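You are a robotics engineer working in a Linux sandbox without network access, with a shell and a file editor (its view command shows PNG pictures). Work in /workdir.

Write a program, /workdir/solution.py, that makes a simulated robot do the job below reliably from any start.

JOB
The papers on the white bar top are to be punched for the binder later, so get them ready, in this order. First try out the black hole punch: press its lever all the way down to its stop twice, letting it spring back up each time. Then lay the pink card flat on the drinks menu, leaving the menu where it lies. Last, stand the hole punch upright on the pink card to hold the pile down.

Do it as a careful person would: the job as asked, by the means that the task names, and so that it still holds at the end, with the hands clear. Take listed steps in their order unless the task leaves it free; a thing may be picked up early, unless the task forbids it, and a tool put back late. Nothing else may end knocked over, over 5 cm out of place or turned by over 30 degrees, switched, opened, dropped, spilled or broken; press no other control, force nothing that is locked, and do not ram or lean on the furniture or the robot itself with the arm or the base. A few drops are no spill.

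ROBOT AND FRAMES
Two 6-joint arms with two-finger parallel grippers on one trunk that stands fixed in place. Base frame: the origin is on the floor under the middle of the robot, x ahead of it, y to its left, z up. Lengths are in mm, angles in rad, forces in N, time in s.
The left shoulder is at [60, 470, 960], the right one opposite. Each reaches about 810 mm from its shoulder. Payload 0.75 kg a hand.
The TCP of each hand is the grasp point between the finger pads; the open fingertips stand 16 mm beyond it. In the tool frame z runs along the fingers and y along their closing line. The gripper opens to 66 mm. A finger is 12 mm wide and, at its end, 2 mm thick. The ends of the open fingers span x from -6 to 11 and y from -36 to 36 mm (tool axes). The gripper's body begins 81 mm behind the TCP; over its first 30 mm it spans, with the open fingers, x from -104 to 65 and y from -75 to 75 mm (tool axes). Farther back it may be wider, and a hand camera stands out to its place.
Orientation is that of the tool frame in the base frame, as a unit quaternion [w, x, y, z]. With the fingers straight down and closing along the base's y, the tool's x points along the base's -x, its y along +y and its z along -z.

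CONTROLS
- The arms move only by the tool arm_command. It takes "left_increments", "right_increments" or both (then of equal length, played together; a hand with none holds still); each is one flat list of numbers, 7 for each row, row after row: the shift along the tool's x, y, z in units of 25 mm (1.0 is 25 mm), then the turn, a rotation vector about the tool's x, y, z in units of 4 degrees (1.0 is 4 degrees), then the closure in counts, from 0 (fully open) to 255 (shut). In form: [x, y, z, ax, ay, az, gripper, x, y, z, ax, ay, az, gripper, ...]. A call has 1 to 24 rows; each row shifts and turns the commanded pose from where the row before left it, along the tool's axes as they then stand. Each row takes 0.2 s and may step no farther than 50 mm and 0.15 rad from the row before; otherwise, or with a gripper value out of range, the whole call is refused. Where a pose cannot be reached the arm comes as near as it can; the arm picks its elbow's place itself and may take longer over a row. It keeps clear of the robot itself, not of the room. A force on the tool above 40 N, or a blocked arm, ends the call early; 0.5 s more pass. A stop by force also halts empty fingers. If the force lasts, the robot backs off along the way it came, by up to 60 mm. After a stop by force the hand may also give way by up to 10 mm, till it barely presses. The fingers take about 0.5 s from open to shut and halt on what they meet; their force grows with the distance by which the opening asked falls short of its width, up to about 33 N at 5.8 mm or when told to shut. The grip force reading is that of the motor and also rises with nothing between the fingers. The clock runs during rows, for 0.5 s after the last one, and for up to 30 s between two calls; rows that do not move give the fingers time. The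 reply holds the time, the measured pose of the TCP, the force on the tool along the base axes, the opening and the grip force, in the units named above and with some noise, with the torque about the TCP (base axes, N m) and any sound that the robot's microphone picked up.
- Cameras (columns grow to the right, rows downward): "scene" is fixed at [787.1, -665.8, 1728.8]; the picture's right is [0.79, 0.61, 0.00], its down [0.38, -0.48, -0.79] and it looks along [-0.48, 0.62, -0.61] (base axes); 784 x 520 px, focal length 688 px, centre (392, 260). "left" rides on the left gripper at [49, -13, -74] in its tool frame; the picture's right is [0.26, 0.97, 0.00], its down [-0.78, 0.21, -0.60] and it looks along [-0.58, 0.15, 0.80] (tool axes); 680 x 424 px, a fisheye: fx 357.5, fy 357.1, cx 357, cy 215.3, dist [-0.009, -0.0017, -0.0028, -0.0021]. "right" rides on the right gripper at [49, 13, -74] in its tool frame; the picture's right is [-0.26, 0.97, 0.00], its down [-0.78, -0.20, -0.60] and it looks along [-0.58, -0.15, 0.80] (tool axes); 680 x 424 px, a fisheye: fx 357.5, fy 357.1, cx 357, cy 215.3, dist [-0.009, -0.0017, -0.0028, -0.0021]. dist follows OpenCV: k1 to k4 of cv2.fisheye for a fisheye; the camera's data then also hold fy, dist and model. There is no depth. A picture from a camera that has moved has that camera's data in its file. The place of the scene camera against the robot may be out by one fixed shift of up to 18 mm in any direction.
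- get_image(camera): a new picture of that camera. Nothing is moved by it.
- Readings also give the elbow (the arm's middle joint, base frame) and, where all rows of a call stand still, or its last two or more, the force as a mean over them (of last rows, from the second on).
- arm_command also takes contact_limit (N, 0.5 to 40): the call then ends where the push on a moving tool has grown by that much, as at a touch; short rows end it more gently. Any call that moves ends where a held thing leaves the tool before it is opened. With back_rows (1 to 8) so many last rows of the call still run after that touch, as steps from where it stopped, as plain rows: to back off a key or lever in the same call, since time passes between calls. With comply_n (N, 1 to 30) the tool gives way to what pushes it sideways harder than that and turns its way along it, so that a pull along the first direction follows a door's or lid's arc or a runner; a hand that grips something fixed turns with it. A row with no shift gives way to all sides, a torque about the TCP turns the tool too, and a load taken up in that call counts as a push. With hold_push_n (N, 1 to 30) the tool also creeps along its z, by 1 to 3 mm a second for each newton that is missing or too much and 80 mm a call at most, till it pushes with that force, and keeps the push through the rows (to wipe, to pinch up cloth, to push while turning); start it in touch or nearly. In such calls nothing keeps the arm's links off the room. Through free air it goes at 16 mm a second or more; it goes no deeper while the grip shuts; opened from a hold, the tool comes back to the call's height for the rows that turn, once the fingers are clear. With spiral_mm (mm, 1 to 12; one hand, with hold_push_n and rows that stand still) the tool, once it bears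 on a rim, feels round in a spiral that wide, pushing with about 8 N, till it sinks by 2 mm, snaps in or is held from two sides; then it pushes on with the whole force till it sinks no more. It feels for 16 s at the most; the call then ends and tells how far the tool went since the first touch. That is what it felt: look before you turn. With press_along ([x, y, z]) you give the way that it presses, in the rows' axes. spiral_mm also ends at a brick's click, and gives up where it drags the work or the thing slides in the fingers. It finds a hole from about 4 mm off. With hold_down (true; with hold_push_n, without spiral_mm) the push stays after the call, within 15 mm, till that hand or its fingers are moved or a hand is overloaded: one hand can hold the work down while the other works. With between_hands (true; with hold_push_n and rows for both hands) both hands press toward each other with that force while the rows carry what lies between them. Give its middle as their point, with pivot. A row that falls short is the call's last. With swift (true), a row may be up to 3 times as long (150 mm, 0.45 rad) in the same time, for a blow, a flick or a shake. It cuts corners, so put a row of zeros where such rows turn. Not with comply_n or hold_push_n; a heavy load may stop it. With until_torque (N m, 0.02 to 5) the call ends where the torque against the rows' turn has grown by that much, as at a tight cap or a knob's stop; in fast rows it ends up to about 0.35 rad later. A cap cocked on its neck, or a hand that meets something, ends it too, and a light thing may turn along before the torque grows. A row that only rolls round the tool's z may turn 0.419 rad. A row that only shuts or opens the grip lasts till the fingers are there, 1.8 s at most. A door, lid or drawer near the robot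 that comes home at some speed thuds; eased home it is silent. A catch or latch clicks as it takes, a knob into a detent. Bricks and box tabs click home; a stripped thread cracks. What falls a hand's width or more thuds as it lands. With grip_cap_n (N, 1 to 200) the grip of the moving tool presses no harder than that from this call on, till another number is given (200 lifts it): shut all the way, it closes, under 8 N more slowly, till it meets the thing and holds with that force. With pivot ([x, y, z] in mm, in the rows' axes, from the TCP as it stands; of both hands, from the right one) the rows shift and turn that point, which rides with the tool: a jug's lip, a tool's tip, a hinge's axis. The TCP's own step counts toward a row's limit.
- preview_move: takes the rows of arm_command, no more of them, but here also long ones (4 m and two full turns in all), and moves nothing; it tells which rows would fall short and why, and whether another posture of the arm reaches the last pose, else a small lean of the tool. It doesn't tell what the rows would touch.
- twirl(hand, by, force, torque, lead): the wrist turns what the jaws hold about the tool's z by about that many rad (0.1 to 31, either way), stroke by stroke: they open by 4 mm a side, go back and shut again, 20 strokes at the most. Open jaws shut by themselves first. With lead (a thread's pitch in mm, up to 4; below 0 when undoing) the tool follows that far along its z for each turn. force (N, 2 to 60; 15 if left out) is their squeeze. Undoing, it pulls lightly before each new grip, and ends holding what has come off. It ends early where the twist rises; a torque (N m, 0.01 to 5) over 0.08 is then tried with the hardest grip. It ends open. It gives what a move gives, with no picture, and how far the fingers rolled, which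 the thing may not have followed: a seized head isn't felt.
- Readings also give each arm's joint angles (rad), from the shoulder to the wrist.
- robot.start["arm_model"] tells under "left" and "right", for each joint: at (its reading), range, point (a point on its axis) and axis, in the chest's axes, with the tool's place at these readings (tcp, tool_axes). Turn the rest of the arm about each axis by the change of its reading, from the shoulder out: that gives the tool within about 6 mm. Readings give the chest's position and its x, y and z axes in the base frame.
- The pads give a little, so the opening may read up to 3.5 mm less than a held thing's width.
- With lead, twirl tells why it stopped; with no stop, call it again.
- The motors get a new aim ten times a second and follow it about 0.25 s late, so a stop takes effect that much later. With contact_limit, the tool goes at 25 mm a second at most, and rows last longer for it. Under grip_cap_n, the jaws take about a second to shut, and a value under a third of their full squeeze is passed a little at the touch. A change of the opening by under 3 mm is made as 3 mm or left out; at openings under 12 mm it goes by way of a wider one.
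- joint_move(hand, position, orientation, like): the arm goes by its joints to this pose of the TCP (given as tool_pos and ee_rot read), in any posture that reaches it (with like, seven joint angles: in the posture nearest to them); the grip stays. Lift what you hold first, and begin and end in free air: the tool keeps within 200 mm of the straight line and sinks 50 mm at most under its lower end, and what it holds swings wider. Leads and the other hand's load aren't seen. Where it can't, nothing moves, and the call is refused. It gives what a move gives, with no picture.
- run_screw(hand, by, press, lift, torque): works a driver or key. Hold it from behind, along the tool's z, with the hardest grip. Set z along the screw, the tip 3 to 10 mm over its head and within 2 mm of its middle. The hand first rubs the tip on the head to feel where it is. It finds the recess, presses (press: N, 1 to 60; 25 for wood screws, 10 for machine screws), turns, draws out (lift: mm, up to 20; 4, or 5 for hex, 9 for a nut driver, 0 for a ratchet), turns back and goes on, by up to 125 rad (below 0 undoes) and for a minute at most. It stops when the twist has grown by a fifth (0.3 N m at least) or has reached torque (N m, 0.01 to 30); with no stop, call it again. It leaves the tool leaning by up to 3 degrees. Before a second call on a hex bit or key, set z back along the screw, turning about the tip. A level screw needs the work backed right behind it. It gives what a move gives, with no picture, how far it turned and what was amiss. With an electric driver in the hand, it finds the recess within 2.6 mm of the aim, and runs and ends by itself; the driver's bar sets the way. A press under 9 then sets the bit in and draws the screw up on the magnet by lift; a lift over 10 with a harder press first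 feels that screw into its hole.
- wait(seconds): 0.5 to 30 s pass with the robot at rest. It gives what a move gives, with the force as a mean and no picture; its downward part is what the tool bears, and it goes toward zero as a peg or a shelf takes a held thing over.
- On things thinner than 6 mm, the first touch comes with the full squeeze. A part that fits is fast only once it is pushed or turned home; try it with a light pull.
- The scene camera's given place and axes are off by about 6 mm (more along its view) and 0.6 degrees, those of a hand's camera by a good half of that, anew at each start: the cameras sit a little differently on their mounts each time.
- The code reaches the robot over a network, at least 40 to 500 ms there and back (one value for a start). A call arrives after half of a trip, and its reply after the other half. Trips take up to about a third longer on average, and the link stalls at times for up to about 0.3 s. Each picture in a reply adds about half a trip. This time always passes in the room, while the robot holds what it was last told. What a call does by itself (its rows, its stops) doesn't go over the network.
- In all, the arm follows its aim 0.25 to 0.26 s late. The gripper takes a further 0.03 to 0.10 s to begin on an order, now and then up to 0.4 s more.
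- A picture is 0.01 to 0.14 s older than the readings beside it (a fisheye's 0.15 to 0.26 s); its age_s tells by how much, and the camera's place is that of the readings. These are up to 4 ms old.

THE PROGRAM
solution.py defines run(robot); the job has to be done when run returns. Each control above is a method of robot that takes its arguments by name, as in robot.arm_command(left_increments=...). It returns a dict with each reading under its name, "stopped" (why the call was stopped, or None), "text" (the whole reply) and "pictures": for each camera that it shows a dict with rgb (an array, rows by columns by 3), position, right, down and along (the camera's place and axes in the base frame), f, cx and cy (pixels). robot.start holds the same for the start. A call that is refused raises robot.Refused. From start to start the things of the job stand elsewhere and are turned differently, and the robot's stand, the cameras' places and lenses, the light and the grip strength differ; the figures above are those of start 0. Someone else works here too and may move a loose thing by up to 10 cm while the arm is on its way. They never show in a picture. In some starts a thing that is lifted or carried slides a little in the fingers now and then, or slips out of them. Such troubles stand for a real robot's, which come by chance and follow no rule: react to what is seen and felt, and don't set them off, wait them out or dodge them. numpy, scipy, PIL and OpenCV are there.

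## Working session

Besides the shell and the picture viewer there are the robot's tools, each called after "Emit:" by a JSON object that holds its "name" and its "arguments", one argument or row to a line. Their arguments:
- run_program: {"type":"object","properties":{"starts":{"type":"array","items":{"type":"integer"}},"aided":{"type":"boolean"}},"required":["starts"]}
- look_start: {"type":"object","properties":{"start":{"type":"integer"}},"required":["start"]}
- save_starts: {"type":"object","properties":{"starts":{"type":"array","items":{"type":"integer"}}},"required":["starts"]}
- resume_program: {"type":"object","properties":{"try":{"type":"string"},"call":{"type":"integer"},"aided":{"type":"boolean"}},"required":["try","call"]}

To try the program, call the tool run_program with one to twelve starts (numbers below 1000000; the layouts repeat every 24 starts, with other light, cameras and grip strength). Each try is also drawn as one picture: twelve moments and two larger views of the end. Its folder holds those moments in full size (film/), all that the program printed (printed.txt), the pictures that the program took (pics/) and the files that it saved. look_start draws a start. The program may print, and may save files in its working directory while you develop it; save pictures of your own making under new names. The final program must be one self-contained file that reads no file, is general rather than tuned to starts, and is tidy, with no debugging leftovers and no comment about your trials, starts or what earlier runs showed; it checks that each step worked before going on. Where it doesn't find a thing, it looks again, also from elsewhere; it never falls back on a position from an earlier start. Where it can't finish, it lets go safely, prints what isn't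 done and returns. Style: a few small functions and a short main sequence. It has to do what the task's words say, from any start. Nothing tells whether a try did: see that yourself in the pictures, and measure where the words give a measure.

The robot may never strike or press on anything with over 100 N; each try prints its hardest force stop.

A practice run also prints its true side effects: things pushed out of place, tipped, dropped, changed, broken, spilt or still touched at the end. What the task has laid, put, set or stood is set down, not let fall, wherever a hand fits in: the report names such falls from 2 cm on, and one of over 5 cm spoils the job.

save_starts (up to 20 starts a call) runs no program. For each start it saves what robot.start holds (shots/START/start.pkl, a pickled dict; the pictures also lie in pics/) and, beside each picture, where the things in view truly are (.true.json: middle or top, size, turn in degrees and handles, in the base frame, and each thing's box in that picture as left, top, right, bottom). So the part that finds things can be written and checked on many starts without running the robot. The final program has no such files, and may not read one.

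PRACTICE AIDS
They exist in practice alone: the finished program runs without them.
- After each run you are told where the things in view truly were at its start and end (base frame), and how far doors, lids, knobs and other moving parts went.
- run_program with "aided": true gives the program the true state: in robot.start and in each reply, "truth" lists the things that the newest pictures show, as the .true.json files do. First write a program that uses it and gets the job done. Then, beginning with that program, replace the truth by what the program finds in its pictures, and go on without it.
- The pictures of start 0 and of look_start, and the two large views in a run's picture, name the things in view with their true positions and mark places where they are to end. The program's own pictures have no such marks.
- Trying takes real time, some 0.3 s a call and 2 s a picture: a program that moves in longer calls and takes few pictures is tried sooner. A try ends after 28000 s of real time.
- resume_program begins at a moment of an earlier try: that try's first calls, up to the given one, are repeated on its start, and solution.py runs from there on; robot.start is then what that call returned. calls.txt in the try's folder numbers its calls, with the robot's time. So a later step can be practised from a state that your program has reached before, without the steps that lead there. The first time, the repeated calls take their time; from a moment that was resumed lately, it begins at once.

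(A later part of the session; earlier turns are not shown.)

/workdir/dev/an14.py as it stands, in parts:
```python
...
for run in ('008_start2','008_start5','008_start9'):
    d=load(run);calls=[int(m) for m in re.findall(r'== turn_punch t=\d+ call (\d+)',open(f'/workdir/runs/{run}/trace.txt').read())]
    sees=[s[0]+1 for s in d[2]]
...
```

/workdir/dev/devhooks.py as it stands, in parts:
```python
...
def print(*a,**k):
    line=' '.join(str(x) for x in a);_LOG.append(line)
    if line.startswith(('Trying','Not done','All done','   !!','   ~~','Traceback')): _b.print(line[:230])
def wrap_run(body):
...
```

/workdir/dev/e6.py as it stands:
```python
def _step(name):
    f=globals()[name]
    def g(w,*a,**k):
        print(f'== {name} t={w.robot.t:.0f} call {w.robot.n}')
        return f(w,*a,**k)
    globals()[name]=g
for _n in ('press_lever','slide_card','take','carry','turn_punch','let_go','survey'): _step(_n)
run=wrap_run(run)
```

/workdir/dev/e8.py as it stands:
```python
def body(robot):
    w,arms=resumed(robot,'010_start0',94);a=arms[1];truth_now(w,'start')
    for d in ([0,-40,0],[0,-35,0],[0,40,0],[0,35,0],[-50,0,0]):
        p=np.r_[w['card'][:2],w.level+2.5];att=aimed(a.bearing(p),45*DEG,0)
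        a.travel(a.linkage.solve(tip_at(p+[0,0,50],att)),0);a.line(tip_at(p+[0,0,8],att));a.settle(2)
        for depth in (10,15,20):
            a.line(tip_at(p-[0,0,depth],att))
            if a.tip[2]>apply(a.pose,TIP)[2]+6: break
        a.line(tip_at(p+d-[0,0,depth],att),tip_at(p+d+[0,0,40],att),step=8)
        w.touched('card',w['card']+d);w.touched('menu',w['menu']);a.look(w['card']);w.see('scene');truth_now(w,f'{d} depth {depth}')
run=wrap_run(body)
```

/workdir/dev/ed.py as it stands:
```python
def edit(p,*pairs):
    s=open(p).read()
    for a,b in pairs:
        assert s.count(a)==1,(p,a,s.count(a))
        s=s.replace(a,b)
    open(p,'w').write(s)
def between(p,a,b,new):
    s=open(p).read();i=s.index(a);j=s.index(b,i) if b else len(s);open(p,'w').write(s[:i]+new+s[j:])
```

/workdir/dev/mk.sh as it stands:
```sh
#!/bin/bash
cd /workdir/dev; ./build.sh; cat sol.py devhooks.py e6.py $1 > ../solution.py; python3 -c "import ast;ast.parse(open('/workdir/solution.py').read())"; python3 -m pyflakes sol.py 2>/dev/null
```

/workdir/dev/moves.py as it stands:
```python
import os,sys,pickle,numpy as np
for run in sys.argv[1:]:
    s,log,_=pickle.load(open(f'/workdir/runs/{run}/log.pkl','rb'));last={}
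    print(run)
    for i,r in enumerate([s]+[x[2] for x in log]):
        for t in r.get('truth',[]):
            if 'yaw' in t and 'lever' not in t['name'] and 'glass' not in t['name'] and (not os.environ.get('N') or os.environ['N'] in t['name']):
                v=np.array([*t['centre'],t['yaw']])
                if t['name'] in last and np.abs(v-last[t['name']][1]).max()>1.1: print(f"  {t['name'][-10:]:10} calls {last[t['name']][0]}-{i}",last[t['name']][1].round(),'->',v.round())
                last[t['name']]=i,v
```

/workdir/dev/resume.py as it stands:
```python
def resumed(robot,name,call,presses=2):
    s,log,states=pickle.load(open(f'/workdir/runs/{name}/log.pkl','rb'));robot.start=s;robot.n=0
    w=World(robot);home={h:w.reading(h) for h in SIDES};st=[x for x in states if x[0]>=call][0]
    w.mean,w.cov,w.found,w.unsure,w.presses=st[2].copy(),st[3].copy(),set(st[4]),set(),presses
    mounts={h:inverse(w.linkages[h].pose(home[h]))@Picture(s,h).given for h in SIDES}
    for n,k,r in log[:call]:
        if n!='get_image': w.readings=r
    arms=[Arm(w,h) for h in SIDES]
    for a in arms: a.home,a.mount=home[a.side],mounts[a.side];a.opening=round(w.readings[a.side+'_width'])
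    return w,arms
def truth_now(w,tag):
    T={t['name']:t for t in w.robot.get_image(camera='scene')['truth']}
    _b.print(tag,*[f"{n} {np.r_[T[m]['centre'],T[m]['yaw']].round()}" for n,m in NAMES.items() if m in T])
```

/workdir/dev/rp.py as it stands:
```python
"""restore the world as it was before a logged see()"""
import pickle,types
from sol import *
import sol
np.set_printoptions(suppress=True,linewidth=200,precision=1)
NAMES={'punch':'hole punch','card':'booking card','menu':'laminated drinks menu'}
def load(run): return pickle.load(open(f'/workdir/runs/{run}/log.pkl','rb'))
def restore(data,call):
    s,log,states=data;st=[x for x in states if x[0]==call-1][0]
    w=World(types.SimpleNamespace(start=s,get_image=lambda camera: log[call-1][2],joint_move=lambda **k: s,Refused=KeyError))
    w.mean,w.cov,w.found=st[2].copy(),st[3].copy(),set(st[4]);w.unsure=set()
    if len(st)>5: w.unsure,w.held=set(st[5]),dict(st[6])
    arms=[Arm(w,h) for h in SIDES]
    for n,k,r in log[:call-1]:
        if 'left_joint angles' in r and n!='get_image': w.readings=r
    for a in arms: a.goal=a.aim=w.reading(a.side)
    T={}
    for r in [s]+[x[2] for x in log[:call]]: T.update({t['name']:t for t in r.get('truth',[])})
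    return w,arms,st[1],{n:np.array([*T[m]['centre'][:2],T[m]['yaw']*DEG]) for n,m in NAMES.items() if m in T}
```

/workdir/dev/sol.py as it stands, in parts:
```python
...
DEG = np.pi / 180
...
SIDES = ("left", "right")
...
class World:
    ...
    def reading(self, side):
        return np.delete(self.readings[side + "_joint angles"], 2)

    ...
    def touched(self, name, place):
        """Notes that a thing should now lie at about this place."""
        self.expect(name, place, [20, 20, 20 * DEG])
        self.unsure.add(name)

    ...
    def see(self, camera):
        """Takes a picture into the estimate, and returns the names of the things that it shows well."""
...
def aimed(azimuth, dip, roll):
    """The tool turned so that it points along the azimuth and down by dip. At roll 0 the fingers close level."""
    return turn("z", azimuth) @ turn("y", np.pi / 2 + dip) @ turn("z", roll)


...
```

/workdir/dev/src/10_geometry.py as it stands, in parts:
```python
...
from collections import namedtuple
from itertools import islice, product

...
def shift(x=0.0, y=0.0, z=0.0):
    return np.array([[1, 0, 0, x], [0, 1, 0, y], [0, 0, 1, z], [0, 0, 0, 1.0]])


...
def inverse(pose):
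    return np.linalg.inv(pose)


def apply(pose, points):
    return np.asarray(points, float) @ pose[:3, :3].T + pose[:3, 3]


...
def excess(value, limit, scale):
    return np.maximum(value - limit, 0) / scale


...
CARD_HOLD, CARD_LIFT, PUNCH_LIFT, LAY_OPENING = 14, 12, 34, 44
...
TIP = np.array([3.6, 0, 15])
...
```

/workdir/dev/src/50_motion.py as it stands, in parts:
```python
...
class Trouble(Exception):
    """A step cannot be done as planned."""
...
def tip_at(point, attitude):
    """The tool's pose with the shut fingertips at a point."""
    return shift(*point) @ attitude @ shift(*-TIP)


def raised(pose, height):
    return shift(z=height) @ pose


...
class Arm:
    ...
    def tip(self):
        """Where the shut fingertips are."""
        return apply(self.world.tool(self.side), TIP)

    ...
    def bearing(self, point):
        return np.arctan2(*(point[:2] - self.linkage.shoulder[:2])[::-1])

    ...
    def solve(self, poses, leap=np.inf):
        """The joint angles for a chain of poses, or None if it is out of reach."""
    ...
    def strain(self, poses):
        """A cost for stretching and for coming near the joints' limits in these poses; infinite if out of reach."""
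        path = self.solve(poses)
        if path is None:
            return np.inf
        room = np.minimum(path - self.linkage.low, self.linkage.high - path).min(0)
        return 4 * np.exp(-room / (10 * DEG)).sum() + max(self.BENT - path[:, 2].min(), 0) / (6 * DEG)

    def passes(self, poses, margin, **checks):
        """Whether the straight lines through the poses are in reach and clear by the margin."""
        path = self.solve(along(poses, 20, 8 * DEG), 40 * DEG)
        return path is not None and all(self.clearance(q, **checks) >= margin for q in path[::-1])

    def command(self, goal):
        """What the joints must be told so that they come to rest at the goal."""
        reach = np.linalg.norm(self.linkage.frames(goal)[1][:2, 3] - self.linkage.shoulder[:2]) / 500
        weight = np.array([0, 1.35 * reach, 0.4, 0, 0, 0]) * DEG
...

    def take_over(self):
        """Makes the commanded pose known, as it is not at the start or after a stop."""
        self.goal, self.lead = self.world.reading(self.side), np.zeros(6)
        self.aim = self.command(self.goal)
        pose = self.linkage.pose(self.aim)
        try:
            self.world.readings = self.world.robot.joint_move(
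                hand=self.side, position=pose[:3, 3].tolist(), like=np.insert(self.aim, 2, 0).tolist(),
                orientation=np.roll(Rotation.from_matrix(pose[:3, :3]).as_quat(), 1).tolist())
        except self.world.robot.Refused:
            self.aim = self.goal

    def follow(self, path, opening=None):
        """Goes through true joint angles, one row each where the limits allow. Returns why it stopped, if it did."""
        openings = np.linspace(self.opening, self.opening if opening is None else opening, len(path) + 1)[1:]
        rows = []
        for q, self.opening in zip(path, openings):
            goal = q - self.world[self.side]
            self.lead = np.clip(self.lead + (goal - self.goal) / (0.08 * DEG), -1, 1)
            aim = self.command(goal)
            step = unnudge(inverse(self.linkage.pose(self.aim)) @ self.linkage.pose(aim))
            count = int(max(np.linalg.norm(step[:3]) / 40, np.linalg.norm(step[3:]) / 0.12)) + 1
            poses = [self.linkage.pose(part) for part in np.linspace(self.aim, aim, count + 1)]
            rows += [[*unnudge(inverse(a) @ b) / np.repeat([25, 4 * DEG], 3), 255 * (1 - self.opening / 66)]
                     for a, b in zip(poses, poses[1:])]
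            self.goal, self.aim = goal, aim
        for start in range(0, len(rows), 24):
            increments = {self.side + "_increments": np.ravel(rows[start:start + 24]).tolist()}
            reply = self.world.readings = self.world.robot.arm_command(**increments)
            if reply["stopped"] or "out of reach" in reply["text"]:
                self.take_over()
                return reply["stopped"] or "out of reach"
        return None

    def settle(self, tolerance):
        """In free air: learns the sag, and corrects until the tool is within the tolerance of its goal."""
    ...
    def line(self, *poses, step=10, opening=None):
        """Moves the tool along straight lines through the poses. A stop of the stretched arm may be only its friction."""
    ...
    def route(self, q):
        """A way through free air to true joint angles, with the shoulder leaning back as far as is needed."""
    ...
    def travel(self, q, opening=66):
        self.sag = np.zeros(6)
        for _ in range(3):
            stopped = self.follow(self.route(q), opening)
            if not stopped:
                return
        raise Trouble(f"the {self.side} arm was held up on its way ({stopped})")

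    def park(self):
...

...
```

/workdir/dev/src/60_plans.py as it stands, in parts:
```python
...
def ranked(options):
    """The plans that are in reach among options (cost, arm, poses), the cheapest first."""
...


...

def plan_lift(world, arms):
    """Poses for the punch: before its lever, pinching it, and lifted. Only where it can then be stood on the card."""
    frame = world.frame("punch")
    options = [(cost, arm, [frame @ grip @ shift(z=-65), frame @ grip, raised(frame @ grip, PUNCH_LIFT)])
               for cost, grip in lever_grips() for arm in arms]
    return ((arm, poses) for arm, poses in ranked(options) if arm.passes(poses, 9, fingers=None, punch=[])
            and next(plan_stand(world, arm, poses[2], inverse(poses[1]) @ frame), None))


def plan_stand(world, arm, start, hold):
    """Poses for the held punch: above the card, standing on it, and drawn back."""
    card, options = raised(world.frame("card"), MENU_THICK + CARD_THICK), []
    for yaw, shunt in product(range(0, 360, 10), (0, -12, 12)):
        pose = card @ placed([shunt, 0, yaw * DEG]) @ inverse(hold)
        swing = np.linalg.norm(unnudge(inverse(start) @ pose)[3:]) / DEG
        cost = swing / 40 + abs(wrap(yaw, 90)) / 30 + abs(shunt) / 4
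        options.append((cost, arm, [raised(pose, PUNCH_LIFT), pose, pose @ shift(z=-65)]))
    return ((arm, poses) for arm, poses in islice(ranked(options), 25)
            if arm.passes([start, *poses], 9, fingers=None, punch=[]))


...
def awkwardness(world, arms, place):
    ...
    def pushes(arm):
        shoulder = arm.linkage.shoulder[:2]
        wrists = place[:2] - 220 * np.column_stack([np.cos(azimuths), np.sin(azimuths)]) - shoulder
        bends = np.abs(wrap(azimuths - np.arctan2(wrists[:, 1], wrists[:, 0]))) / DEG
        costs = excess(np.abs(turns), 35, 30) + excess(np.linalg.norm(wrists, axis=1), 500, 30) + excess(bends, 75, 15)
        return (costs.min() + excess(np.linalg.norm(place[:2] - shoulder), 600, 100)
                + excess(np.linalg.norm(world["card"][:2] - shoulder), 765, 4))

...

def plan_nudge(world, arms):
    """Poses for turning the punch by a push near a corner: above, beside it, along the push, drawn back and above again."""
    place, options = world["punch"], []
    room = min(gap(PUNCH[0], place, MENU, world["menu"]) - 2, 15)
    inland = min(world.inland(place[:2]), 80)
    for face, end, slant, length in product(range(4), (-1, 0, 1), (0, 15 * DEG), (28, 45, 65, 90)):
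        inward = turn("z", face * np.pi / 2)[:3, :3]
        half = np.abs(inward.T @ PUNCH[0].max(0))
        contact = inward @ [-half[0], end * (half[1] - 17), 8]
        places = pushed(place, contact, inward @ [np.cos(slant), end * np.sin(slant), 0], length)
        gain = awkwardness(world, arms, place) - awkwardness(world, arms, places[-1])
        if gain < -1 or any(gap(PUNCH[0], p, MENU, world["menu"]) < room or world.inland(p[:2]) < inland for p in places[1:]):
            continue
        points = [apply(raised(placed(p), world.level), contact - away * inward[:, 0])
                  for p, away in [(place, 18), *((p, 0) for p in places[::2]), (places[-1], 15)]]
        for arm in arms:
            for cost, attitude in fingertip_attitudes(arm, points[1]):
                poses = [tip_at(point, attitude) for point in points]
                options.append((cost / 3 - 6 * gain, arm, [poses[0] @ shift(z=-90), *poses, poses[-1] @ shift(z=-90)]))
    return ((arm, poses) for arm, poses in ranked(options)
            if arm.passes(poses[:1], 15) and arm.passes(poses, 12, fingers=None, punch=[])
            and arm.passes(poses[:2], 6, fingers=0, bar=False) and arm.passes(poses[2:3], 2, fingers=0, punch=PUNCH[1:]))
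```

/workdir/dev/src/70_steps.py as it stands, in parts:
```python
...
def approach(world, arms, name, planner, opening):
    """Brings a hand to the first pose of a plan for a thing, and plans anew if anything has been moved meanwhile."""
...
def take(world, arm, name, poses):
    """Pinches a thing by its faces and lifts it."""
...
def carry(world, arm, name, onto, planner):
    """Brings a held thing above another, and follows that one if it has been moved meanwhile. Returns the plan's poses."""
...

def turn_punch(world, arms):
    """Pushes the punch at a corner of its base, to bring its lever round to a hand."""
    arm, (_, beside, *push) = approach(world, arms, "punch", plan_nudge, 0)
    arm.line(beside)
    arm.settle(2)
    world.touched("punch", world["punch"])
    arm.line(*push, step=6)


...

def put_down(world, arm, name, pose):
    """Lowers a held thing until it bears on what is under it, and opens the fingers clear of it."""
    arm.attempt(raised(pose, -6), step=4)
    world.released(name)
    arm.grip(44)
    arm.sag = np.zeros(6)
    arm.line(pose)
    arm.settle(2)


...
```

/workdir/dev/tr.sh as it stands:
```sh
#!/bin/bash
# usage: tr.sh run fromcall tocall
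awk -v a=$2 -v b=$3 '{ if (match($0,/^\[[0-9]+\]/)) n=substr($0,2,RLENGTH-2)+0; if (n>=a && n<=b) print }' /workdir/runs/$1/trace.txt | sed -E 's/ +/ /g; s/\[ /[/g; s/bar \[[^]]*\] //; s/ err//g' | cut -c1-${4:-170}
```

```bash
cd /workdir/dev; grep "==" ../runs/012_start37/trace.txt | tr '\n' ';' | cut -c1-1500; echo; N=card python3 moves.py 012_start37 | head -40;  grep "==" ../runs/012_start39/trace.txt | tr '\n' ';'; python3 moves.py 012_start39 | head -30
```

```text
== survey t=2 call 2;== press_lever t=60 call 25;== press_lever t=76 call 40;== slide_card t=91 call 55;== survey t=161 call 89;== slide_card t=224 call 114;== survey t=286 call 144;== slide_card t=350 call 169;== survey t=416 call 203;== slide_card t=479 call 228;== survey t=543 call 260;== slide_card t=606 call 285;== survey t=672 call 319;== slide_card t=735 call 344;== slide_card t=762 call 358;== slide_card t=781 call 367;== take t=811 call 382;== carry t=818 call 386;== take t=854 call 403;== carry t=863 call 410;

012_start37
  oking card calls 64-65 [ 598. -218. 1036.  -66.] -> [ 595. -218. 1036.  -66.]
  oking card calls 119-120 [ 596. -218. 1036.  -66.] -> [ 594. -218. 1036.  -66.]
  oking card calls 178-179 [ 594. -218. 1036.  -66.] -> [ 592. -218. 1036.  -66.]
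  oking card calls 235-236 [ 592. -218. 1036.  -66.] -> [ 590. -219. 1036.  -66.]
  oking card calls 293-294 [ 591. -218. 1036.  -66.] -> [ 588. -219. 1036.  -66.]
  oking card calls 353-354 [ 589. -218. 1036.  -66.] -> [ 441. -233. 1044.  -65.]
  oking card calls 354-355 [ 441. -233. 1044.  -65.] -> [ 442. -232. 1036.  -65.]
  oking card calls 364-365 [ 443. -232. 1036.  -65.] -> [ 379. -234. 1036.  -64.]
  oking card calls 373-374 [ 380. -234. 1036.  -64.] -> [ 359. -236. 1036.  -64.]
  oking card calls 384-385 [ 359. -236. 1036.  -64.] -> [ 359. -236. 1041.  -64.]
  oking card calls 385-386 [ 359. -236. 1041.  -64.] -> [ 366. -240. 1084.  -67.]
  oking card calls 386-387 [ 366. -240. 1084.  -67.] -> [ 461.  -11. 1082.  -11.]
  oking card calls 388-389 [ 461.  -11. 1082.  -11.] -> [ 462.  -12. 1069.  -12.]
  oking card calls 389-390 [ 462.  -12. 1069.  -12.] -> [ 461.  -12. 1060.   -9.]
  oking card calls 390-391 [ 461.  -12. 1060.   -9.] -> [ 457.   -7. 1037.  -16.]
  oking card calls 413-414 [ 457.   -7. 1037.  -16.] -> [ 461.   -8. 1037.  -16.]
== survey t=2 call 2;== press_lever t=63 call 23;== press_lever t=90 call 44;== slide_card t=115 call 65;== slide_card t=149 call 78;== slide_card t=172 call 89;== take t=208 call 105;== carry t=217 call 109;== turn_punch t=251 call 121;== turn_punch t=283 call 130;== turn_punch t=319 call 142;== take t=371 call 160;== carry t=386 call 169;012_start39
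  oking card calls 72-73 [ 546. -205. 1036.   74.] -> [ 548. -204. 1036.   74.]
  oking card calls 73-74 [ 548. -204. 1036.   74.] -> [ 388. -206. 1036.   74.]
  oking card calls 74-75 [ 388. -206. 1036.   74.] -> [ 384. -207. 1036.   74.]
  oking card calls 86-87 [ 385. -206. 1036.   74.] -> [ 352. -208. 1036.   74.]
  oking card calls 96-97 [ 353. -207. 1036.   74.] -> [ 350. -208. 1036.   74.]
  oking card calls 108-109 [ 350. -207. 1037.   74.] -> [ 357. -209. 1075.   76.]
  oking card calls 109-110 [ 357. -209. 1075.   76.] -> [ 427.   31. 1072.  146.]
  oking card calls 110-111 [ 427.   31. 1072.  146.] -> [ 430.   29. 1069.  145.]
  oking card calls 111-112 [ 430.   29. 1069.  145.] -> [ 427.   30. 1073.  145.]
  oking card calls 113-114 [ 427.   30. 1073.  145.] -> [ 425.   30. 1066.  145.]
  oking card calls 114-115 [ 425.   30. 1066.  145.] -> [ 424.   28. 1054.  142.]
  oking card calls 115-116 [ 424.   28. 1054.  142.] -> [ 425.   26. 1044.  144.]
  oking card calls 116-117 [ 425.   26. 1044.  144.] -> [ 425.   25. 1037.  145.]
  hole punch calls 126-127 [ 592.  232. 1054.   69.] -> [ 586.  187. 1054.   93.]
  hole punch calls 137-138 [ 586.  187. 1054.   93.] -> [ 602.  133. 1054.  121.]
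  hole punch calls 148-149 [ 602.  133. 1054.  121.] -> [ 581.  121. 1054.  138.]
  hole punch calls 165-166 [ 581.  121. 1054.  138.] -> [ 580.  121. 1058.  139.]
  hole punch calls 166-167 [ 580.  121. 1058.  139.] -> [ 582.  125. 1079.  140.]
  hole punch calls 167-168 [ 582.  125. 1079.  140.] -> [ 581.  126. 1082.  140.]
  hole punch calls 168-169 [ 581.  126. 1082.  140.] -> [ 582.  126. 1084.  140.]
  hole punch calls 169-170 [ 582.  126. 1084.  140.] -> [ 431.   25. 1089.  146.]
  hole punch calls 170-171 [ 431.   25. 1089.  146.] -> [ 426.   27. 1089.  147.]
  oking card calls 172-173 [ 425.   25. 1037.  145.] -> [ 426.   23. 1043.  145.]
  hole punch calls 172-173 [ 426.   27. 1089.  147.] -> [ 426.   26. 1064.  147.]
  oking card calls 173-174 [ 426.   23. 1043.  145.] -> [ 429.   20. 1037.  143.]
  hole punch calls 173-174 [ 426.   26. 1064.  147.] -> [ 429.   24. 1057.  144.]
```

```bash
cd /workdir/dev; ./tr.sh 012_start37 55 68 160;  ./tr.sh 012_start37 114 121 160 | grep line; ./tr.sh 012_start37 344 356 160; cat ../runs/009_start1/printed.txt | cut -c1-150 | head -34
```

```text
[55] t=91 see s cemp punch [-3.9 -2.8 -0. ] card [-4.6 0.4 -0.1] menu [-3.4 -0.3 -0.3] lev 1037.7
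== slide_card t=91 call 55
[56] t=96 travel l tip [266.2 460.3 133. ] miss [2. -1.9 -1. ] dq [0.5 0.3 0. 0. -0.2 0.2] F [10.7, -1.4, 9.9] w 65.9 0.0
[57] t=101 travel r tip [597.8 -216.9 70.2] miss [-2.6 0.7 -1.3] dq [0.2 -0.2 0.4 -0.1 0.3 0.2] F [-18.2, -10.1, -7.5] w 0.0 19.8
[59] t=101 see r c punch [-4.1 -3.1 -0.1] card [-5.3 -0.1 -0.2] menu [-3.9 -0.6 -0.4] lev 1038.0
[60] t=101 see s cemp punch [-4.1 -2.9 -0.1] card [-5.3 -0.1 -0.2] menu [-3.9 -0.6 -0.4] lev 1038.0
[61] t=104 line r tip [602.3 -221.3 7.6] miss [2.6 -3.2 -1.7] dq [-0.4 0.1 0.2 0.3 -0.5 -0.5] F [-3.7, -1.1, 3.2] w 0.0 19.4
[64] t=107 line r tip [604.1 -215.9 4.8] miss [4.4 2.2 13.5] dq [0.1 -0.6 -0.4 -0.1 -1.6 0.3] F [14.7, 6.4, 18.7] w 0.0 19.8
[66] t=115 line r tip [370. -238. 40.3] miss [-0.5 0.2 -1. ] dq [0.1 -0.1 0.4 -0.2 -0.4 0. ] F [2.0, -0.7, -10.0] w 0.0 19.7
[68] t=122 travel r tip [346.1 -253.4 127.8] miss [0.5 -1.7 0.3] dq [-0.1 0. -0.2 -0.3 0.3 -0.1] F [-11.7, -4.2, -13.0] w 65.9 0.1
[118] t=232 line r tip [598.8 -217.9 9.5] miss [0.2 0.1 -0. ] dq [-0.1 0.2 -0.5 0.3 0.7 -0.2] F [2.5, 0.5, 7.3] w 0.0 20.5
[119] t=233 line r tip [600.9 -215.9 4.7] miss [2.3 2.1 13.2] dq [0.2 -0.6 -0.8 -0.4 -0.4 0.5] F [15.6, 6.8, 19.2] w 0.0 19.2
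[121] t=241 line r tip [369.7 -238.7 41.1] miss [-1.4 -0.3 -0.4] dq [0.2 0. -0.2 0.1 0.8 -0.2] F [1.5, 1.6, -9.0] w 0.0 19.9
[344] t=735 travel r tip [265.1 -466.2 139.5] miss [-0.3 -1.1 4. ] dq [-0.3 0.3 -1.1 0. 0.8 -0.2] F [10.4, 0.7, 9.8] w 65.9 0.1
== slide_card t=735 call 344
[345] t=740 travel r tip [592.2 -220.7 74.9] miss [1.1 -2.5 3.4] dq [-0.3 0.5 -1.6 0.1 1.3 -0.3] F [-22.0, -10.7, -12.3] w 0.0 19.6
[348] t=742 see r c punch [-4.8 -1.9 -0.2] card [-4.6 0.9 -0.3] menu [-3.9 -0.2 -0.2] lev 1038.8
[349] t=742 see s cemp punch [-4.8 -1.9 -0.2] card [-4.7 0.9 -0.3] menu [-3.9 -0.2 -0.2] lev 1038.8
[350] t=744 line r tip [589.5 -219.9 9.5] miss [-1.8 -1.9 0.1] dq [-0.1 -0.7 1.1 -0.1 -0.5 0.1] F [22.5, 11.3, 7.0] w 0.0 19.3
[353] t=747 line r tip [593.4 -217.6 5. ] miss [2.1 0.4 13.6] dq [-0.1 -0.5 -1.2 0. 0.3 -0.1] F [12.1, 3.8, 18.4] w 0.0 19.8
[355] t=755 line r tip [370.6 -235.9 42.7] miss [-0.5 2.8 1.3] dq [0.5 0.2 -0.5 -0.3 0.2 0.1] F [0.3, 0.7, -9.8] w 0.0 19.9
jm t 0.8 aim-q [ 0.   0.  -0.1  0.   0.   0. ] None 65.9 |  1.901, 0.002] right_elbow: [16.9, -469.9, 1262.9] chest position: [-0.1, -0.2, 960.1] ches
elbow 35 z 1203.8315226305044 1199.6051397861524
go 0.06 False t 9.4 stop None aim-q [ 0.1  0.5 -2.4  0.2  0.5  0.3] F [-21.2, 17.7, -17.1] 32
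go 0.04 False t 10.6 stop None aim-q [-0.  -2.3 -0.6  0.1  0.3  0.1] F [12.4, -11.3, 6.3] 18
go 0.1 False t 12.5 stop None aim-q [-0.3 -2.3  0.4  0.1  0.1 -0.1] F [17.8, -10.0, 11.5] 23
go 0.06 False t 15.4 stop None aim-q [ 0.2 -0.7 -0.1 -0.1 -0.3  0.2] F [-6.5, 4.6, -2.1] 8
go 0.04 False t 16.6 stop None aim-q [ 0.1 -2.9  0.4  0.2 -0.1  0.1] F [27.0, -19.7, 19.2] 39
go 0.1 True t 19.3 stop None aim-q [-0.1 -2.2 -0.1  0.1 -0.  -0. ] F [17.2, -10.8, 14.9] 25
go 0.06 False t 22.2 stop None aim-q [ 0.1 -0.5 -0.4  0.1 -0.4 -0. ] F [-22.6, 18.5, -20.0] 35
go 0.04 False t 23.4 stop None aim-q [ 0.1 -3.1  0.7  0.2 -0.1 -0.1] F [25.0, -19.8, 17.6] 36
go 0.04 True t 28.5 stop None aim-q [-0.1 -2.1 -0.2  0.1  0.1  0.2] F [18.3, -11.5, 14.8] 26
elbow 46 z 1183.882184858308 1168.405760190561
go 0.06 False t 30.8 stop None aim-q [ 0.1 -0.  -1.3 -0.1  0.4  0.1] F [-21.0, 18.0, -19.1] 34
go 0.04 False t 32.1 stop None aim-q [ 0.1 -2.6  0.1  0.1 -0.  -0. ] F [23.9, -19.0, 15.9] 34
go 0.1 False t 34.0 stop None aim-q [-0.  -2.2  0.2  0.1 -0.   0.1] F [15.6, -9.0, 11.0] 21
go 0.06 False t 36.8 stop None aim-q [ 0.4 -0.3 -1.  -0.1  0.1  0.2] F [-21.3, 17.6, -19.1] 34
go 0.04 False t 38.1 stop None aim-q [ 0.1 -2.4 -0.2  0.1  0.2 -0.1] F [23.6, -17.8, 16.5] 34
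go 0.1 True t 40.8 stop None aim-q [-0.1 -2.  -0.1  0.1  0.1 -0.1] F [15.6, -9.1, 12.4] 22
go 0.06 False t 43.7 stop None aim-q [-0.  -0.2 -1.   0.2 -0.2 -0. ] F [-20.4, 18.2, -16.2] 32
go 0.04 False t 44.9 stop None aim-q [-0.  -2.8  0.5  0.2 -0.1 -0.1] F [22.5, -17.2, 15.4] 32
go 0.04 True t 50.0 stop None aim-q [-0.1 -2.3  0.4 -0.1 -0.   0.2] F [16.0, -9.2, 9.7] 21
elbow 55 z 1166.0178163141507 1141.4381693059106
go 0.06 False t 52.2 stop None aim-q [ 0.1 -0.2 -1.3  0.2  0.2 -0. ] F [-19.2, 16.8, -13.7] 29
go 0.04 False t 53.5 stop None aim-q [ 0.1 -2.4 -0.4  0.1  0.5 -0. ] F [21.2, -16.3, 13.7] 30
go 0.1 False t 55.4 stop None aim-q [-0.4 -2.1  0.1  0.1 -0.  -0.2] F [14.0, -8.6, 11.4] 20
go 0.06 False t 58.2 stop None aim-q [ 0.1 -0.3 -1.   0.2  0.3 -0. ] F [-20.0, 16.1, -16.3] 30
go 0.04 False t 59.5 stop None aim-q [-0.  -2.8  0.3 -0.1 -0.1 -0.1] F [20.6, -17.9, 14.7] 31
go 0.1 True t 62.2 stop None aim-q [-0.4 -1.9 -0.   0.1  0.1 -0.1] F [14.8, -9.8, 11.3] 21
go 0.06 False t 65.0 stop None aim-q [ 0.1 -0.2 -1.   0.2  0.1 -0.2] F [-19.8, 16.6, -16.6] 31
go 0.04 False t 66.4 stop None aim-q [-0.  -2.2 -0.6  0.1  0.5 -0. ] F [20.8, -16.2, 13.7] 30
go 0.04 True t 71.5 stop None aim-q [-0.4 -2.   0.1  0.3  0.1 -0.2] F [16.1, -9.3, 10.5] 21
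jm t 73.9 aim-q [-0.3 -1.3  0.1  0.   0.3 -0.2] None 65.9 |  1.902, 0.002] right_elbow: [16.9, -469.9, 1262.9] chest position: [-0.1, -0.2, 960.1] che
go 0.1 False t 75.0 stop None aim-q [ 0.  -1.1 -0.2 -0.   0.3  0. ] F [10.2, -1.3, 11.2] 15
```

```bash
cd /workdir/dev; export OMP_NUM_THREADS=1; cat > an16.py <<'E'
import re,os,sys
from rp import *
for run in sorted(os.listdir('/workdir/runs')):
    f=f'/workdir/runs/{run}/trace.txt'
    if not os.path.exists(f) or run<(sys.argv[1] if sys.argv[1:] else '007'): continue
    L=open(f).read().split('\n');s,log,st=load(run)
    tr={}
    for i,r in enumerate([s]+[x[2] for x in log]):
        for t in r.get('truth',[]):
            if t['name']=='booking card': tr[i]=np.array(t['centre'])
    for i,l in enumerate(L):
        if l.startswith('== slide_card'):
            blk=[]
            for m in L[i+1:]:
                if m.startswith('=='): break
                blk.append(m)
            ln=[m for m in blk if ' line ' in m]
            def P(m): return int(m[1:m.index(']')]),[np.array(x.replace(',',' ').split(),float) for x in re.findall(r'\[([^\]]*)\]',m)[1:]],m.split(' line ')[1][0]
            ln=[P(m) for m in ln];k=[j for j in range(1,len(ln)) if ln[j][1][0][2]>30 and ln[j-1][1][0][2]<12]
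            if not k: continue
            a,b=ln[k[0]-1],ln[k[0]];h='right' if a[2]=='r' else 'left';r=log[a[0]-1][2]
            R=Rotation.from_quat(np.roll(r[h+'_ee_rot'],-1)).as_matrix();az=np.arctan2(R[1,2],R[0,2]);dip=-np.arcsin(R[2,2]);Q=aimed(az,dip,0)[:3,:3].T@R
            c0=tr[max(j for j in tr if j<=a[0])];c1=tr[min([j for j in tr if j>=b[0]] or [max(tr)])];d=(b[1][0]-a[1][0])[:2]
            print(run,a[2],f'x {c0[0]:.0f} az {az/DEG:.0f} dip {dip/DEG:.0f} roll {np.arctan2(Q[1,0],Q[0,0])/DEG:.0f} miss {a[1][1][2]:.0f} Fz {a[1][3][2]:.0f} asked {np.linalg.norm(d):.0f} got {np.linalg.norm((c1-c0)[:2]):.0f}')
E
python3 an16.py
```

```text
008_start0 r x 457 az 32 dip 65 roll 6 miss 12 Fz 20 asked 96 got 79
008_start0 r x 380 az 35 dip 65 roll 5 miss 11 Fz 23 asked 31 got 23
008_start1 r x 451 az 44 dip 66 roll 12 miss 11 Fz 18 asked 75 got 61
008_start1 r x 391 az 46 dip 66 roll 11 miss 11 Fz 21 asked 29 got 20
008_start1 r x 371 az 47 dip 66 roll 11 miss 12 Fz 23 asked 10 got 5
008_start2 r x 465 az 38 dip 64 roll 8 miss 13 Fz 19 asked 91 got 71
008_start2 r x 395 az 41 dip 65 roll 8 miss 13 Fz 26 asked 38 got 29
008_start5 r x 421 az 24 dip 62 roll -10 miss 10 Fz 22 asked 60 got 54
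008_start5 r x 369 az 28 dip 61 roll -9 miss 11 Fz 22 asked 19 got 15
008_start7 r x 465 az 15 dip 63 roll -2 miss 12 Fz 18 asked 89 got 73
008_start7 r x 394 az 18 dip 63 roll -1 miss 11 Fz 21 asked 31 got 26
008_start9 r x 450 az 17 dip 64 roll -11 miss 14 Fz 23 asked 72 got 64
008_start9 r x 388 az 19 dip 64 roll -11 miss 12 Fz 22 asked 23 got 18
010_start0 r x 458 az 33 dip 65 roll 6 miss 10 Fz 19 asked 95 got 79
010_start0 r x 380 az 36 dip 65 roll 5 miss 10 Fz 22 asked 31 got 25
010_start10 r x 514 az 18 dip 64 roll 0 miss 12 Fz 21 asked 150 got 135
010_start10 r x 380 az 21 dip 64 roll -0 miss 10 Fz 25 asked 25 got 20
010_start18 r x 516 az 41 dip 54 roll 3 miss 14 Fz 17 asked 88 got 72
010_start18 r x 444 az 45 dip 64 roll 5 miss 12 Fz 12 asked 29 got 21
010_start18 r x 423 az 46 dip 64 roll 3 miss 12 Fz 18 asked 8 got 4
010_start5 r x 420 az 24 dip 62 roll -10 miss 10 Fz 21 asked 58 got 51
010_start5 r x 370 az 28 dip 62 roll -8 miss 11 Fz 22 asked 21 got 17
010_start7 r x 465 az 15 dip 63 roll -2 miss 12 Fz 22 asked 87 got 77
010_start7 r x 390 az 18 dip 63 roll -2 miss 10 Fz 23 asked 27 got 22
010_start9 r x 449 az 17 dip 64 roll -11 miss 12 Fz 22 asked 70 got 62
010_start9 r x 388 az 19 dip 65 roll -11 miss 12 Fz 23 asked 22 got 17
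012_start25 r x 452 az 44 dip 65 roll 11 miss 14 Fz 21 asked 75 got 61
012_start25 r x 392 az 48 dip 66 roll 12 miss 13 Fz 22 asked 29 got 21
012_start25 r x 372 az 48 dip 66 roll 11 miss 12 Fz 21 asked 8 got 3
012_start26 r x 465 az 38 dip 65 roll 6 miss 11 Fz 21 asked 99 got 81
012_start26 r x 385 az 40 dip 65 roll 6 miss 11 Fz 22 asked 33 got 26
012_start28 r x 397 az 44 dip 63 roll 8 miss 12 Fz 22 asked 32 got 25
012_start28 r x 373 az 44 dip 63 roll 8 miss 11 Fz 22 asked 8 got 4
012_start30 r x 411 az 38 dip 64 roll -2 miss 12 Fz 20 asked 32 got 24
012_start30 r x 388 az 39 dip 64 roll -3 miss 12 Fz 23 asked 23 got 18
012_start32 r x 415 az 41 dip 64 roll 4 miss 13 Fz 22 asked 55 got 47
012_start32 r x 369 az 43 dip 65 roll 4 miss 12 Fz 22 asked 23 got 18
012_start33 r x 449 az 17 dip 64 roll -10 miss 12 Fz 20 asked 69 got 60
012_start33 r x 391 az 18 dip 65 roll -12 miss 11 Fz 25 asked 26 got 21
012_start35 r x 462 az 17 dip 64 roll -3 miss 11 Fz 23 asked 83 got 73
012_start35 r x 391 az 19 dip 64 roll -4 miss 10 Fz 24 asked 25 got 20
012_start36 r x 397 az 34 dip 62 roll -6 miss 12 Fz 27 asked 32 got 26
012_start37 r x 598 az 28 dip 42 roll -6 miss 14 Fz 19 asked 235 got 3
012_start37 r x 596 az 28 dip 44 roll -6 miss 13 Fz 19 asked 232 got 2
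012_start37 r x 594 az 28 dip 43 roll -6 miss 14 Fz 15 asked 232 got 2
012_start37 r x 592 az 29 dip 44 roll -5 miss 13 Fz 17 asked 229 got 2
012_start37 r x 591 az 28 dip 43 roll -5 miss 13 Fz 18 asked 228 got 3
012_start37 r x 589 az 27 dip 54 roll -6 miss 14 Fz 18 asked 224 got 148
012_start37 r x 443 az 31 dip 64 roll -8 miss 10 Fz 22 asked 77 got 64
012_start37 r x 380 az 33 dip 64 roll -8 miss 9 Fz 20 asked 25 got 21
012_start38 r x 524 az 26 dip 65 roll 3 miss 12 Fz 14 asked 146 got 121
012_start38 r x 404 az 29 dip 65 roll 2 miss 10 Fz 22 asked 40 got 33
012_start39 r x 548 az 36 dip 51 roll 2 miss 12 Fz 17 asked 187 got 164
012_start39 r x 385 az 44 dip 61 roll 3 miss 12 Fz 22 asked 40 got 33
012_start39 r x 353 az 46 dip 61 roll 3 miss 12 Fz 22 asked 7 got 3
012_start40 r x 382 az 29 dip 64 roll 4 miss 11 Fz 24 asked 37 got 30
```

```bash
cd /workdir/dev; export OMP_NUM_THREADS=1; cat > an17.py <<'E'
import re,os,sys
from rp import *
for run in sorted(os.listdir('/workdir/runs')):
    f=f'/workdir/runs/{run}/log.pkl'
    if not os.path.exists(f) or run<(sys.argv[1] if sys.argv[1:] else '010'): continue
    s,log,st=load(run);o=[]
    for i,(n,k,r) in enumerate(log):
        for h in SIDES:
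            if n=='arm_command' and h+'_increments' in k and 4<r[h+'_width']<14 and r[h+'_grasp_force']>20:
                o.append(f"{r[h+'_joint angles'][3]/DEG:.0f}:{np.linalg.norm(r[h+'_ft_force']):.0f}"+('!' if r['stopped'] else ''))
    print(run,' '.join(o[:16]))
E
python3 an17.py
```

```text
010_start0 102:15 98:13 98:13 47:33 46:33 54:17
010_start10 57:10 51:31 50:13 50:33 55:30 31:39 28:39 31:32! 36:36
010_start18 100:7 96:12 95:13 75:20 74:12 80:8
010_start5 70:15 65:10 64:23 65:24 70:21 67:23 73:8
010_start7 56:13 50:29 49:12 92:18 92:19 97:10
010_start9 
011_start0 
012_start25 78:9 74:13 74:14 74:14 63:29 60:31 60:21 65:24
012_start26 75:15 71:13 69:12 66:25 56:28 63:9
012_start28 84:17 80:12 80:12 77:18 61:25 61:23 67:10
012_start30 91:13 87:12 86:12 61:24 67:4
012_start32 131:9 125:12 126:13 89:18 87:19 87:19 92:5
012_start33 46:19 37:37 39:7! 40:37! 52:20 51:32 59:17
012_start35 42:3 33:38 33:23 33:11 32:11 36:34! 37:30! 38:36! 34:39! 37:37! 37:4! 35:28! 37:21! 39:36! 38:33! 38:26!
012_start36 114:14 109:15 109:11 83:23 64:27 65:2 71:7
012_start37 87:9 83:14 82:12 62:20 58:29 63:11
012_start38 91:18 86:13 86:12 82:22 66:26 72:11
012_start39 55:3 49:31 48:14 48:13 90:22 91:22 96:7
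012_start40 92:10 87:13 87:19 70:22 59:27 58:20 65:16
```

```bash
cd /workdir/dev; export OMP_NUM_THREADS=1; python3 - <<'E'
from ed import *
p='src/50_motion.py'
between(p,'    def take_over','    def follow','''    def take_over(self):
        """Makes the commanded pose known, as it is not at the start or after a stop."""
        for _ in range(3):
            self.goal, self.lead = self.world.reading(self.side), np.zeros(6)
            self.aim = self.command(self.goal)
            pose = self.linkage.pose(self.aim)
            try:
                self.world.readings = self.world.robot.joint_move(
                    hand=self.side, position=pose[:3, 3].tolist(), like=np.insert(self.aim, 2, 0).tolist(),
                    orientation=np.roll(Rotation.from_matrix(pose[:3, :3]).as_quat(), 1).tolist())
            except self.world.robot.Refused:
                break
            if not self.world.readings["stopped"]:
                return
        self.goal = self.aim = self.world.reading(self.side)

''')
edit(p,('''        self.sag = np.zeros(6)
        for _ in range(3):
            stopped = self.follow(self.route(q), opening)
            if not stopped:
                return
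''','''        self.sag = np.zeros(6)
        for _ in range(3):
            stopped = self.follow(self.route(q), opening)
            if not stopped:
                return
'''),('+ max(self.BENT - path[:, 2].min(), 0) / (6 * DEG)','+ excess(self.BENT, path[:, 2].min(), 7 * DEG) ** 2'))
p='src/60_plans.py'
between(p,'def plan_lift','def plan_stand','''def plan_lift(world, arms, bend=0):
    """Poses for the punch: before its lever, pinching it, and lifted.

    Only where it can then be stood on the card, with the elbow bent by so much all the way.
    """
    frame = world.frame("punch")
    options = [(cost, arm, [frame @ grip @ shift(z=-65), frame @ grip, raised(frame @ grip, PUNCH_LIFT)])
               for cost, grip in lever_grips() for arm in arms]
    for arm, poses in ranked(options):
        if arm.solve(poses)[:, 2].min() > bend and arm.passes(poses, 9, fingers=None, punch=[]):
            stand = next(plan_stand(world, arm, poses[2], inverse(poses[1]) @ frame), None)
            if stand and arm.solve(stand[1])[:, 2].min() > bend:
                yield arm, poses


''')
edit(p,('def plan_nudge(world, arms):\n    """Poses for turning the punch by a push near a corner: above, beside it, along the push, drawn back and above again."""',
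'''def plan_nudge(world, arms, least=-1):
    """Poses for a push at the punch's base that gains so much: above, beside it, along the push, back and above again."""'''),
('if gain < -1 or','if gain < least or'),('- shoulder), 765, 4))','- shoulder), 735, 4))'))
p='src/70_steps.py'
between(p,'def turn_punch','def put_down','''def push_punch(world, arms, planner):
    """Pushes the punch at its base, to bring its lever round to a hand."""
    arm, (_, beside, *push) = approach(world, arms, "punch", planner, 0)
    arm.line(beside)
    arm.settle(2)
    world.touched("punch", world["punch"])
    arm.line(*push, step=6)


def lift_punch(world, arms, planner):
    """Takes the punch by its lever and stands it on the card."""
    arm, poses = approach(world, arms, "punch", planner, 44)
    take(world, arm, "punch", poses)
    arm.settle(3)
    _, standing, back = carry(world, arm, "punch", "card", plan_stand)
    put_down(world, arm, "punch", standing)
    arm.line(back)


def stand_punch(world, arms):
    """Lifts the punch if a hand can do so at ease, or else pushes it if that helps, or else does what it can."""
    for step, planner in ((lift_punch, partial(plan_lift, bend=45 * DEG)), (push_punch, partial(plan_nudge, least=0.3)),
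                          (lift_punch, plan_lift), (push_punch, plan_nudge)):
        if next(planner(world, arms), None):
            return step(world, arms, planner)
    raise Trouble("no way to get at the punch")


''')
edit('src/10_geometry.py',('from itertools','from functools import partial\nfrom itertools'))
edit('e6.py',("'turn_punch'","'push_punch'"))
E
cat > e9.py <<'E'
def body(robot):
    w,arms=resumed(robot,'012_start37',55);a=arms[1];arms[0].park();truth_now(w,'start')
    for k,(dip,roll) in enumerate(((47,0),(50,0),(52,0),(45,40),(45,-40),(48,90),(55,90),(65,0),(65,40))):
        d=np.array([-8,25*(1 if k%2 else -1),0])
        p=np.r_[w['card'][:2],w.level+1.5];att=aimed(a.bearing(p),dip*DEG,roll*DEG)
        q=a.linkage.solve(tip_at(p+[0,0,30],att))
        if q is None: _b.print('unreachable',dip);continue
        a.travel(q,0);a.line(tip_at(p+[0,0,8],att));a.settle(2)
        for depth in (10,15,20):
            a.line(tip_at(p-[0,0,depth],att))
            if a.tip[2]>apply(a.pose,TIP)[2]+6: break
        a.line(tip_at(p+d-[0,0,depth],att),tip_at(p+d+[0,0,30],att),step=8)
        w.touched('card',w['card']+d);w.see(a.side);w.see('scene');truth_now(w,f'dip {dip} roll {roll} {d} depth {depth}')
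run=wrap_run(body)
E
cat resume.py e9.py > /tmp/x.py; ./mk.sh /tmp/x.py
```

```text
(no output)
```

Emit:
{"name": "resume_program", "arguments": {
  "try": "012_start37",
  "call": 55,
  "aided": true
}}

```text
start 37: the program ran to its end; ended at 183 s after 80 calls; force stops 0; side effects: none; picture: runs/013_start37/film.png
truly, at the start (base frame, mm): hole punch lever middle [427.0, 267.0, 1093.0], turned to -0.0 degrees (shut 0.0, open 16.0); booking card middle [597.0, -218.0, 1036.0], turned -66.0 degrees; laminated drinks menu middle [452.0, -28.0, 1036.0], turned -173.0 degrees; hole punch middle [426.0, 277.0, 1054.0], turned 7.0 degrees; tall glass middle [690.0, -464.0, 1110.0], turned 180.0 degrees
truly, at the end (base frame, mm): hole punch lever middle [427.0, 268.0, 1093.0], turned to -0.0 degrees (shut 0.0, open 16.0); booking card middle [563.0, -232.0, 1036.0], turned -65.0 degrees; laminated drinks menu middle [452.0, -28.0, 1036.0], turned -173.0 degrees; hole punch middle [426.0, 278.0, 1054.0], turned 6.0 degrees; tall glass middle [770.0, -404.0, 1110.0], turned 180.0 degrees
truly, parts that move: hole punch lever turns from 0 (shut) to 16 (open) degrees: -0 at the start, -0 to 16 on the way, -0 at the end
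start punch [ 426.  278. 1054.    6.] card [ 597. -218. 1036.  -66.] menu [ 452.  -28. 1036. -173.]
dip 47 roll 0 [ -8 -25   0] depth 10 punch [ 426.  278. 1054.    6.] card [ 591. -238. 1036.  -66.] menu [ 452.  -28. 1036. -173.]
dip 50 roll 0 [-8 25  0] depth 10 punch [ 426.  278. 1054.    6.] card [ 588. -219. 1036.  -66.] menu [ 452.  -28. 1036. -173.]
dip 52 roll 0 [ -8 -25   0] depth 10 punch [ 426.  278. 1054.    6.] card [ 583. -235. 1036.  -66.] menu [ 452.  -28. 1036. -173.]
dip 45 roll 40 [-8 25  0] depth 10 punch [ 426.  278. 1054.    6.] card [ 584. -235. 1036.  -66.] menu [ 452.  -28. 1036. -173.]
dip 45 roll -40 [ -8 -25   0] depth 10 punch [ 426.  278. 1054.    6.] card [ 585. -234. 1036.  -66.] menu [ 452.  -28. 1036. -173.]
dip 48 roll 90 [-8 25  0] depth 10 punch [ 426.  278. 1054.    6.] card [ 582. -217. 1036.  -66.] menu [ 452.  -28. 1036. -173.]
dip 55 roll 90 [ -8 -25   0] depth 10 punch [ 426.  278. 1054.    6.] card [ 574. -235. 1036.  -66.] menu [ 452.  -28. 1036. -173.]
dip 65 roll 0 [-8 25  0] depth 10 punch [ 426.  278. 1054.    6.] card [ 569. -215. 1036.  -66.] menu [ 452.  -28. 1036. -173.]
dip 65 roll 40 [ -8 -25   0] depth 10 punch [ 426.  278. 1054.    6.] card [ 563. -232. 1036.  -65.] menu [ 452.  -28. 1036. -173.]
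```

```bash
cd /workdir/dev; sed -i 's/45\*DEG,0)/62*DEG,0)/' e8.py; cat resume.py e8.py > /tmp/x.py; ./mk.sh /tmp/x.py
```

```text
(no output)
```

Emit:
{"name": "resume_program", "arguments": {
  "try": "010_start0",
  "call": 94,
  "aided": true
}}

```text
start 0: the program ran to its end; ended at 267 s after 41 calls; force stops 0; side effects: none; picture: runs/014_start0/film.png
truly, at the start (base frame, mm): hole punch lever middle [518.0, 134.0, 1093.0], turned to -0.0 degrees (shut 0.0, open 16.0); booking card middle [457.0, -283.0, 1036.0], turned -68.0 degrees; laminated drinks menu middle [512.0, -102.0, 1036.0], turned 89.0 degrees; hole punch middle [527.0, 128.0, 1054.0], turned -122.0 degrees; tall glass middle [735.0, -510.0, 1110.0], turned 180.0 degrees
truly, at the end (base frame, mm): hole punch lever middle [518.0, 134.0, 1093.0], turned to -0.0 degrees (shut 0.0, open 16.0); booking card middle [533.0, -93.0, 1037.0], turned -37.0 degrees; laminated drinks menu middle [511.0, -102.0, 1036.0], turned 89.0 degrees; hole punch middle [527.0, 128.0, 1054.0], turned -122.0 degrees; tall glass middle [735.0, -510.0, 1110.0], turned 180.0 degrees
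truly, parts that move: hole punch lever turns from 0 (shut) to 16 (open) degrees: -0 at the start, -0 to -0 on the way, -0 at the end
start punch [ 527.  128. 1054. -122.] card [ 529.  -95. 1037.  -37.] menu [ 511. -102. 1036.   89.]
[0, -40, 0] depth 10 punch [ 527.  128. 1054. -122.] card [ 526. -129. 1037.  -37.] menu [ 511. -102. 1036.   89.]
[0, -35, 0] depth 10 punch [ 527.  128. 1054. -122.] card [ 525. -160. 1037.  -36.] menu [ 511. -102. 1036.   89.]
[0, 40, 0] depth 10 punch [ 527.  128. 1054. -122.] card [ 529. -125. 1037.  -37.] menu [ 511. -102. 1036.   89.]
[0, 35, 0] depth 10 punch [ 527.  128. 1054. -122.] card [ 533.  -93. 1037.  -37.] menu [ 511. -102. 1036.   89.]
Traceback (most recent call last):
  File "solution.py", line 1287, in run
    try: body(spy)
         ~~~~^^^^^
  File "solution.py", line 1317, in body
    a.travel(a.linkage.solve(tip_at(p+[0,0,50],att)),0);a.line(tip_at(p+[0,0,8],att));a.settle(2)
    ~~~~~~~~^^^^^^^^^^^^^^^^^^^^^^^^^^^^^^^^^^^^^^^^^^^
  File "solution.py", line 1275, in g
    try: return f(a,*p,**k)
                ~^^^^^^^^^^
  File "solution.py", line 737, in travel
    stopped = self.follow(self.route(q), opening)
                          ~~~~~~~~~~^^^
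  File "solution.py", line 721, in route
    enough = min(45, self.clearance(here), self.clearance(q)) - 5
                                           ~~~~~~~~~~~~~~^^^
  File "solution.py", line 608, in clearance
    links = np.vstack(self.linkage.links(q))
                      ~~~~~~~~~~~~~~~~~~^^^
  File "solution.py", line 158, in links
    elbow, wrist, _ = self.frames(q)
                      ~~~~~~~~~~~^^^
  File "solution.py", line 133, in frames
    waist = shift(*self.shoulder) @ turn("z", self.sense * q[0])
                                                           ~^^^
TypeError: 'NoneType' object is not subscriptable
```

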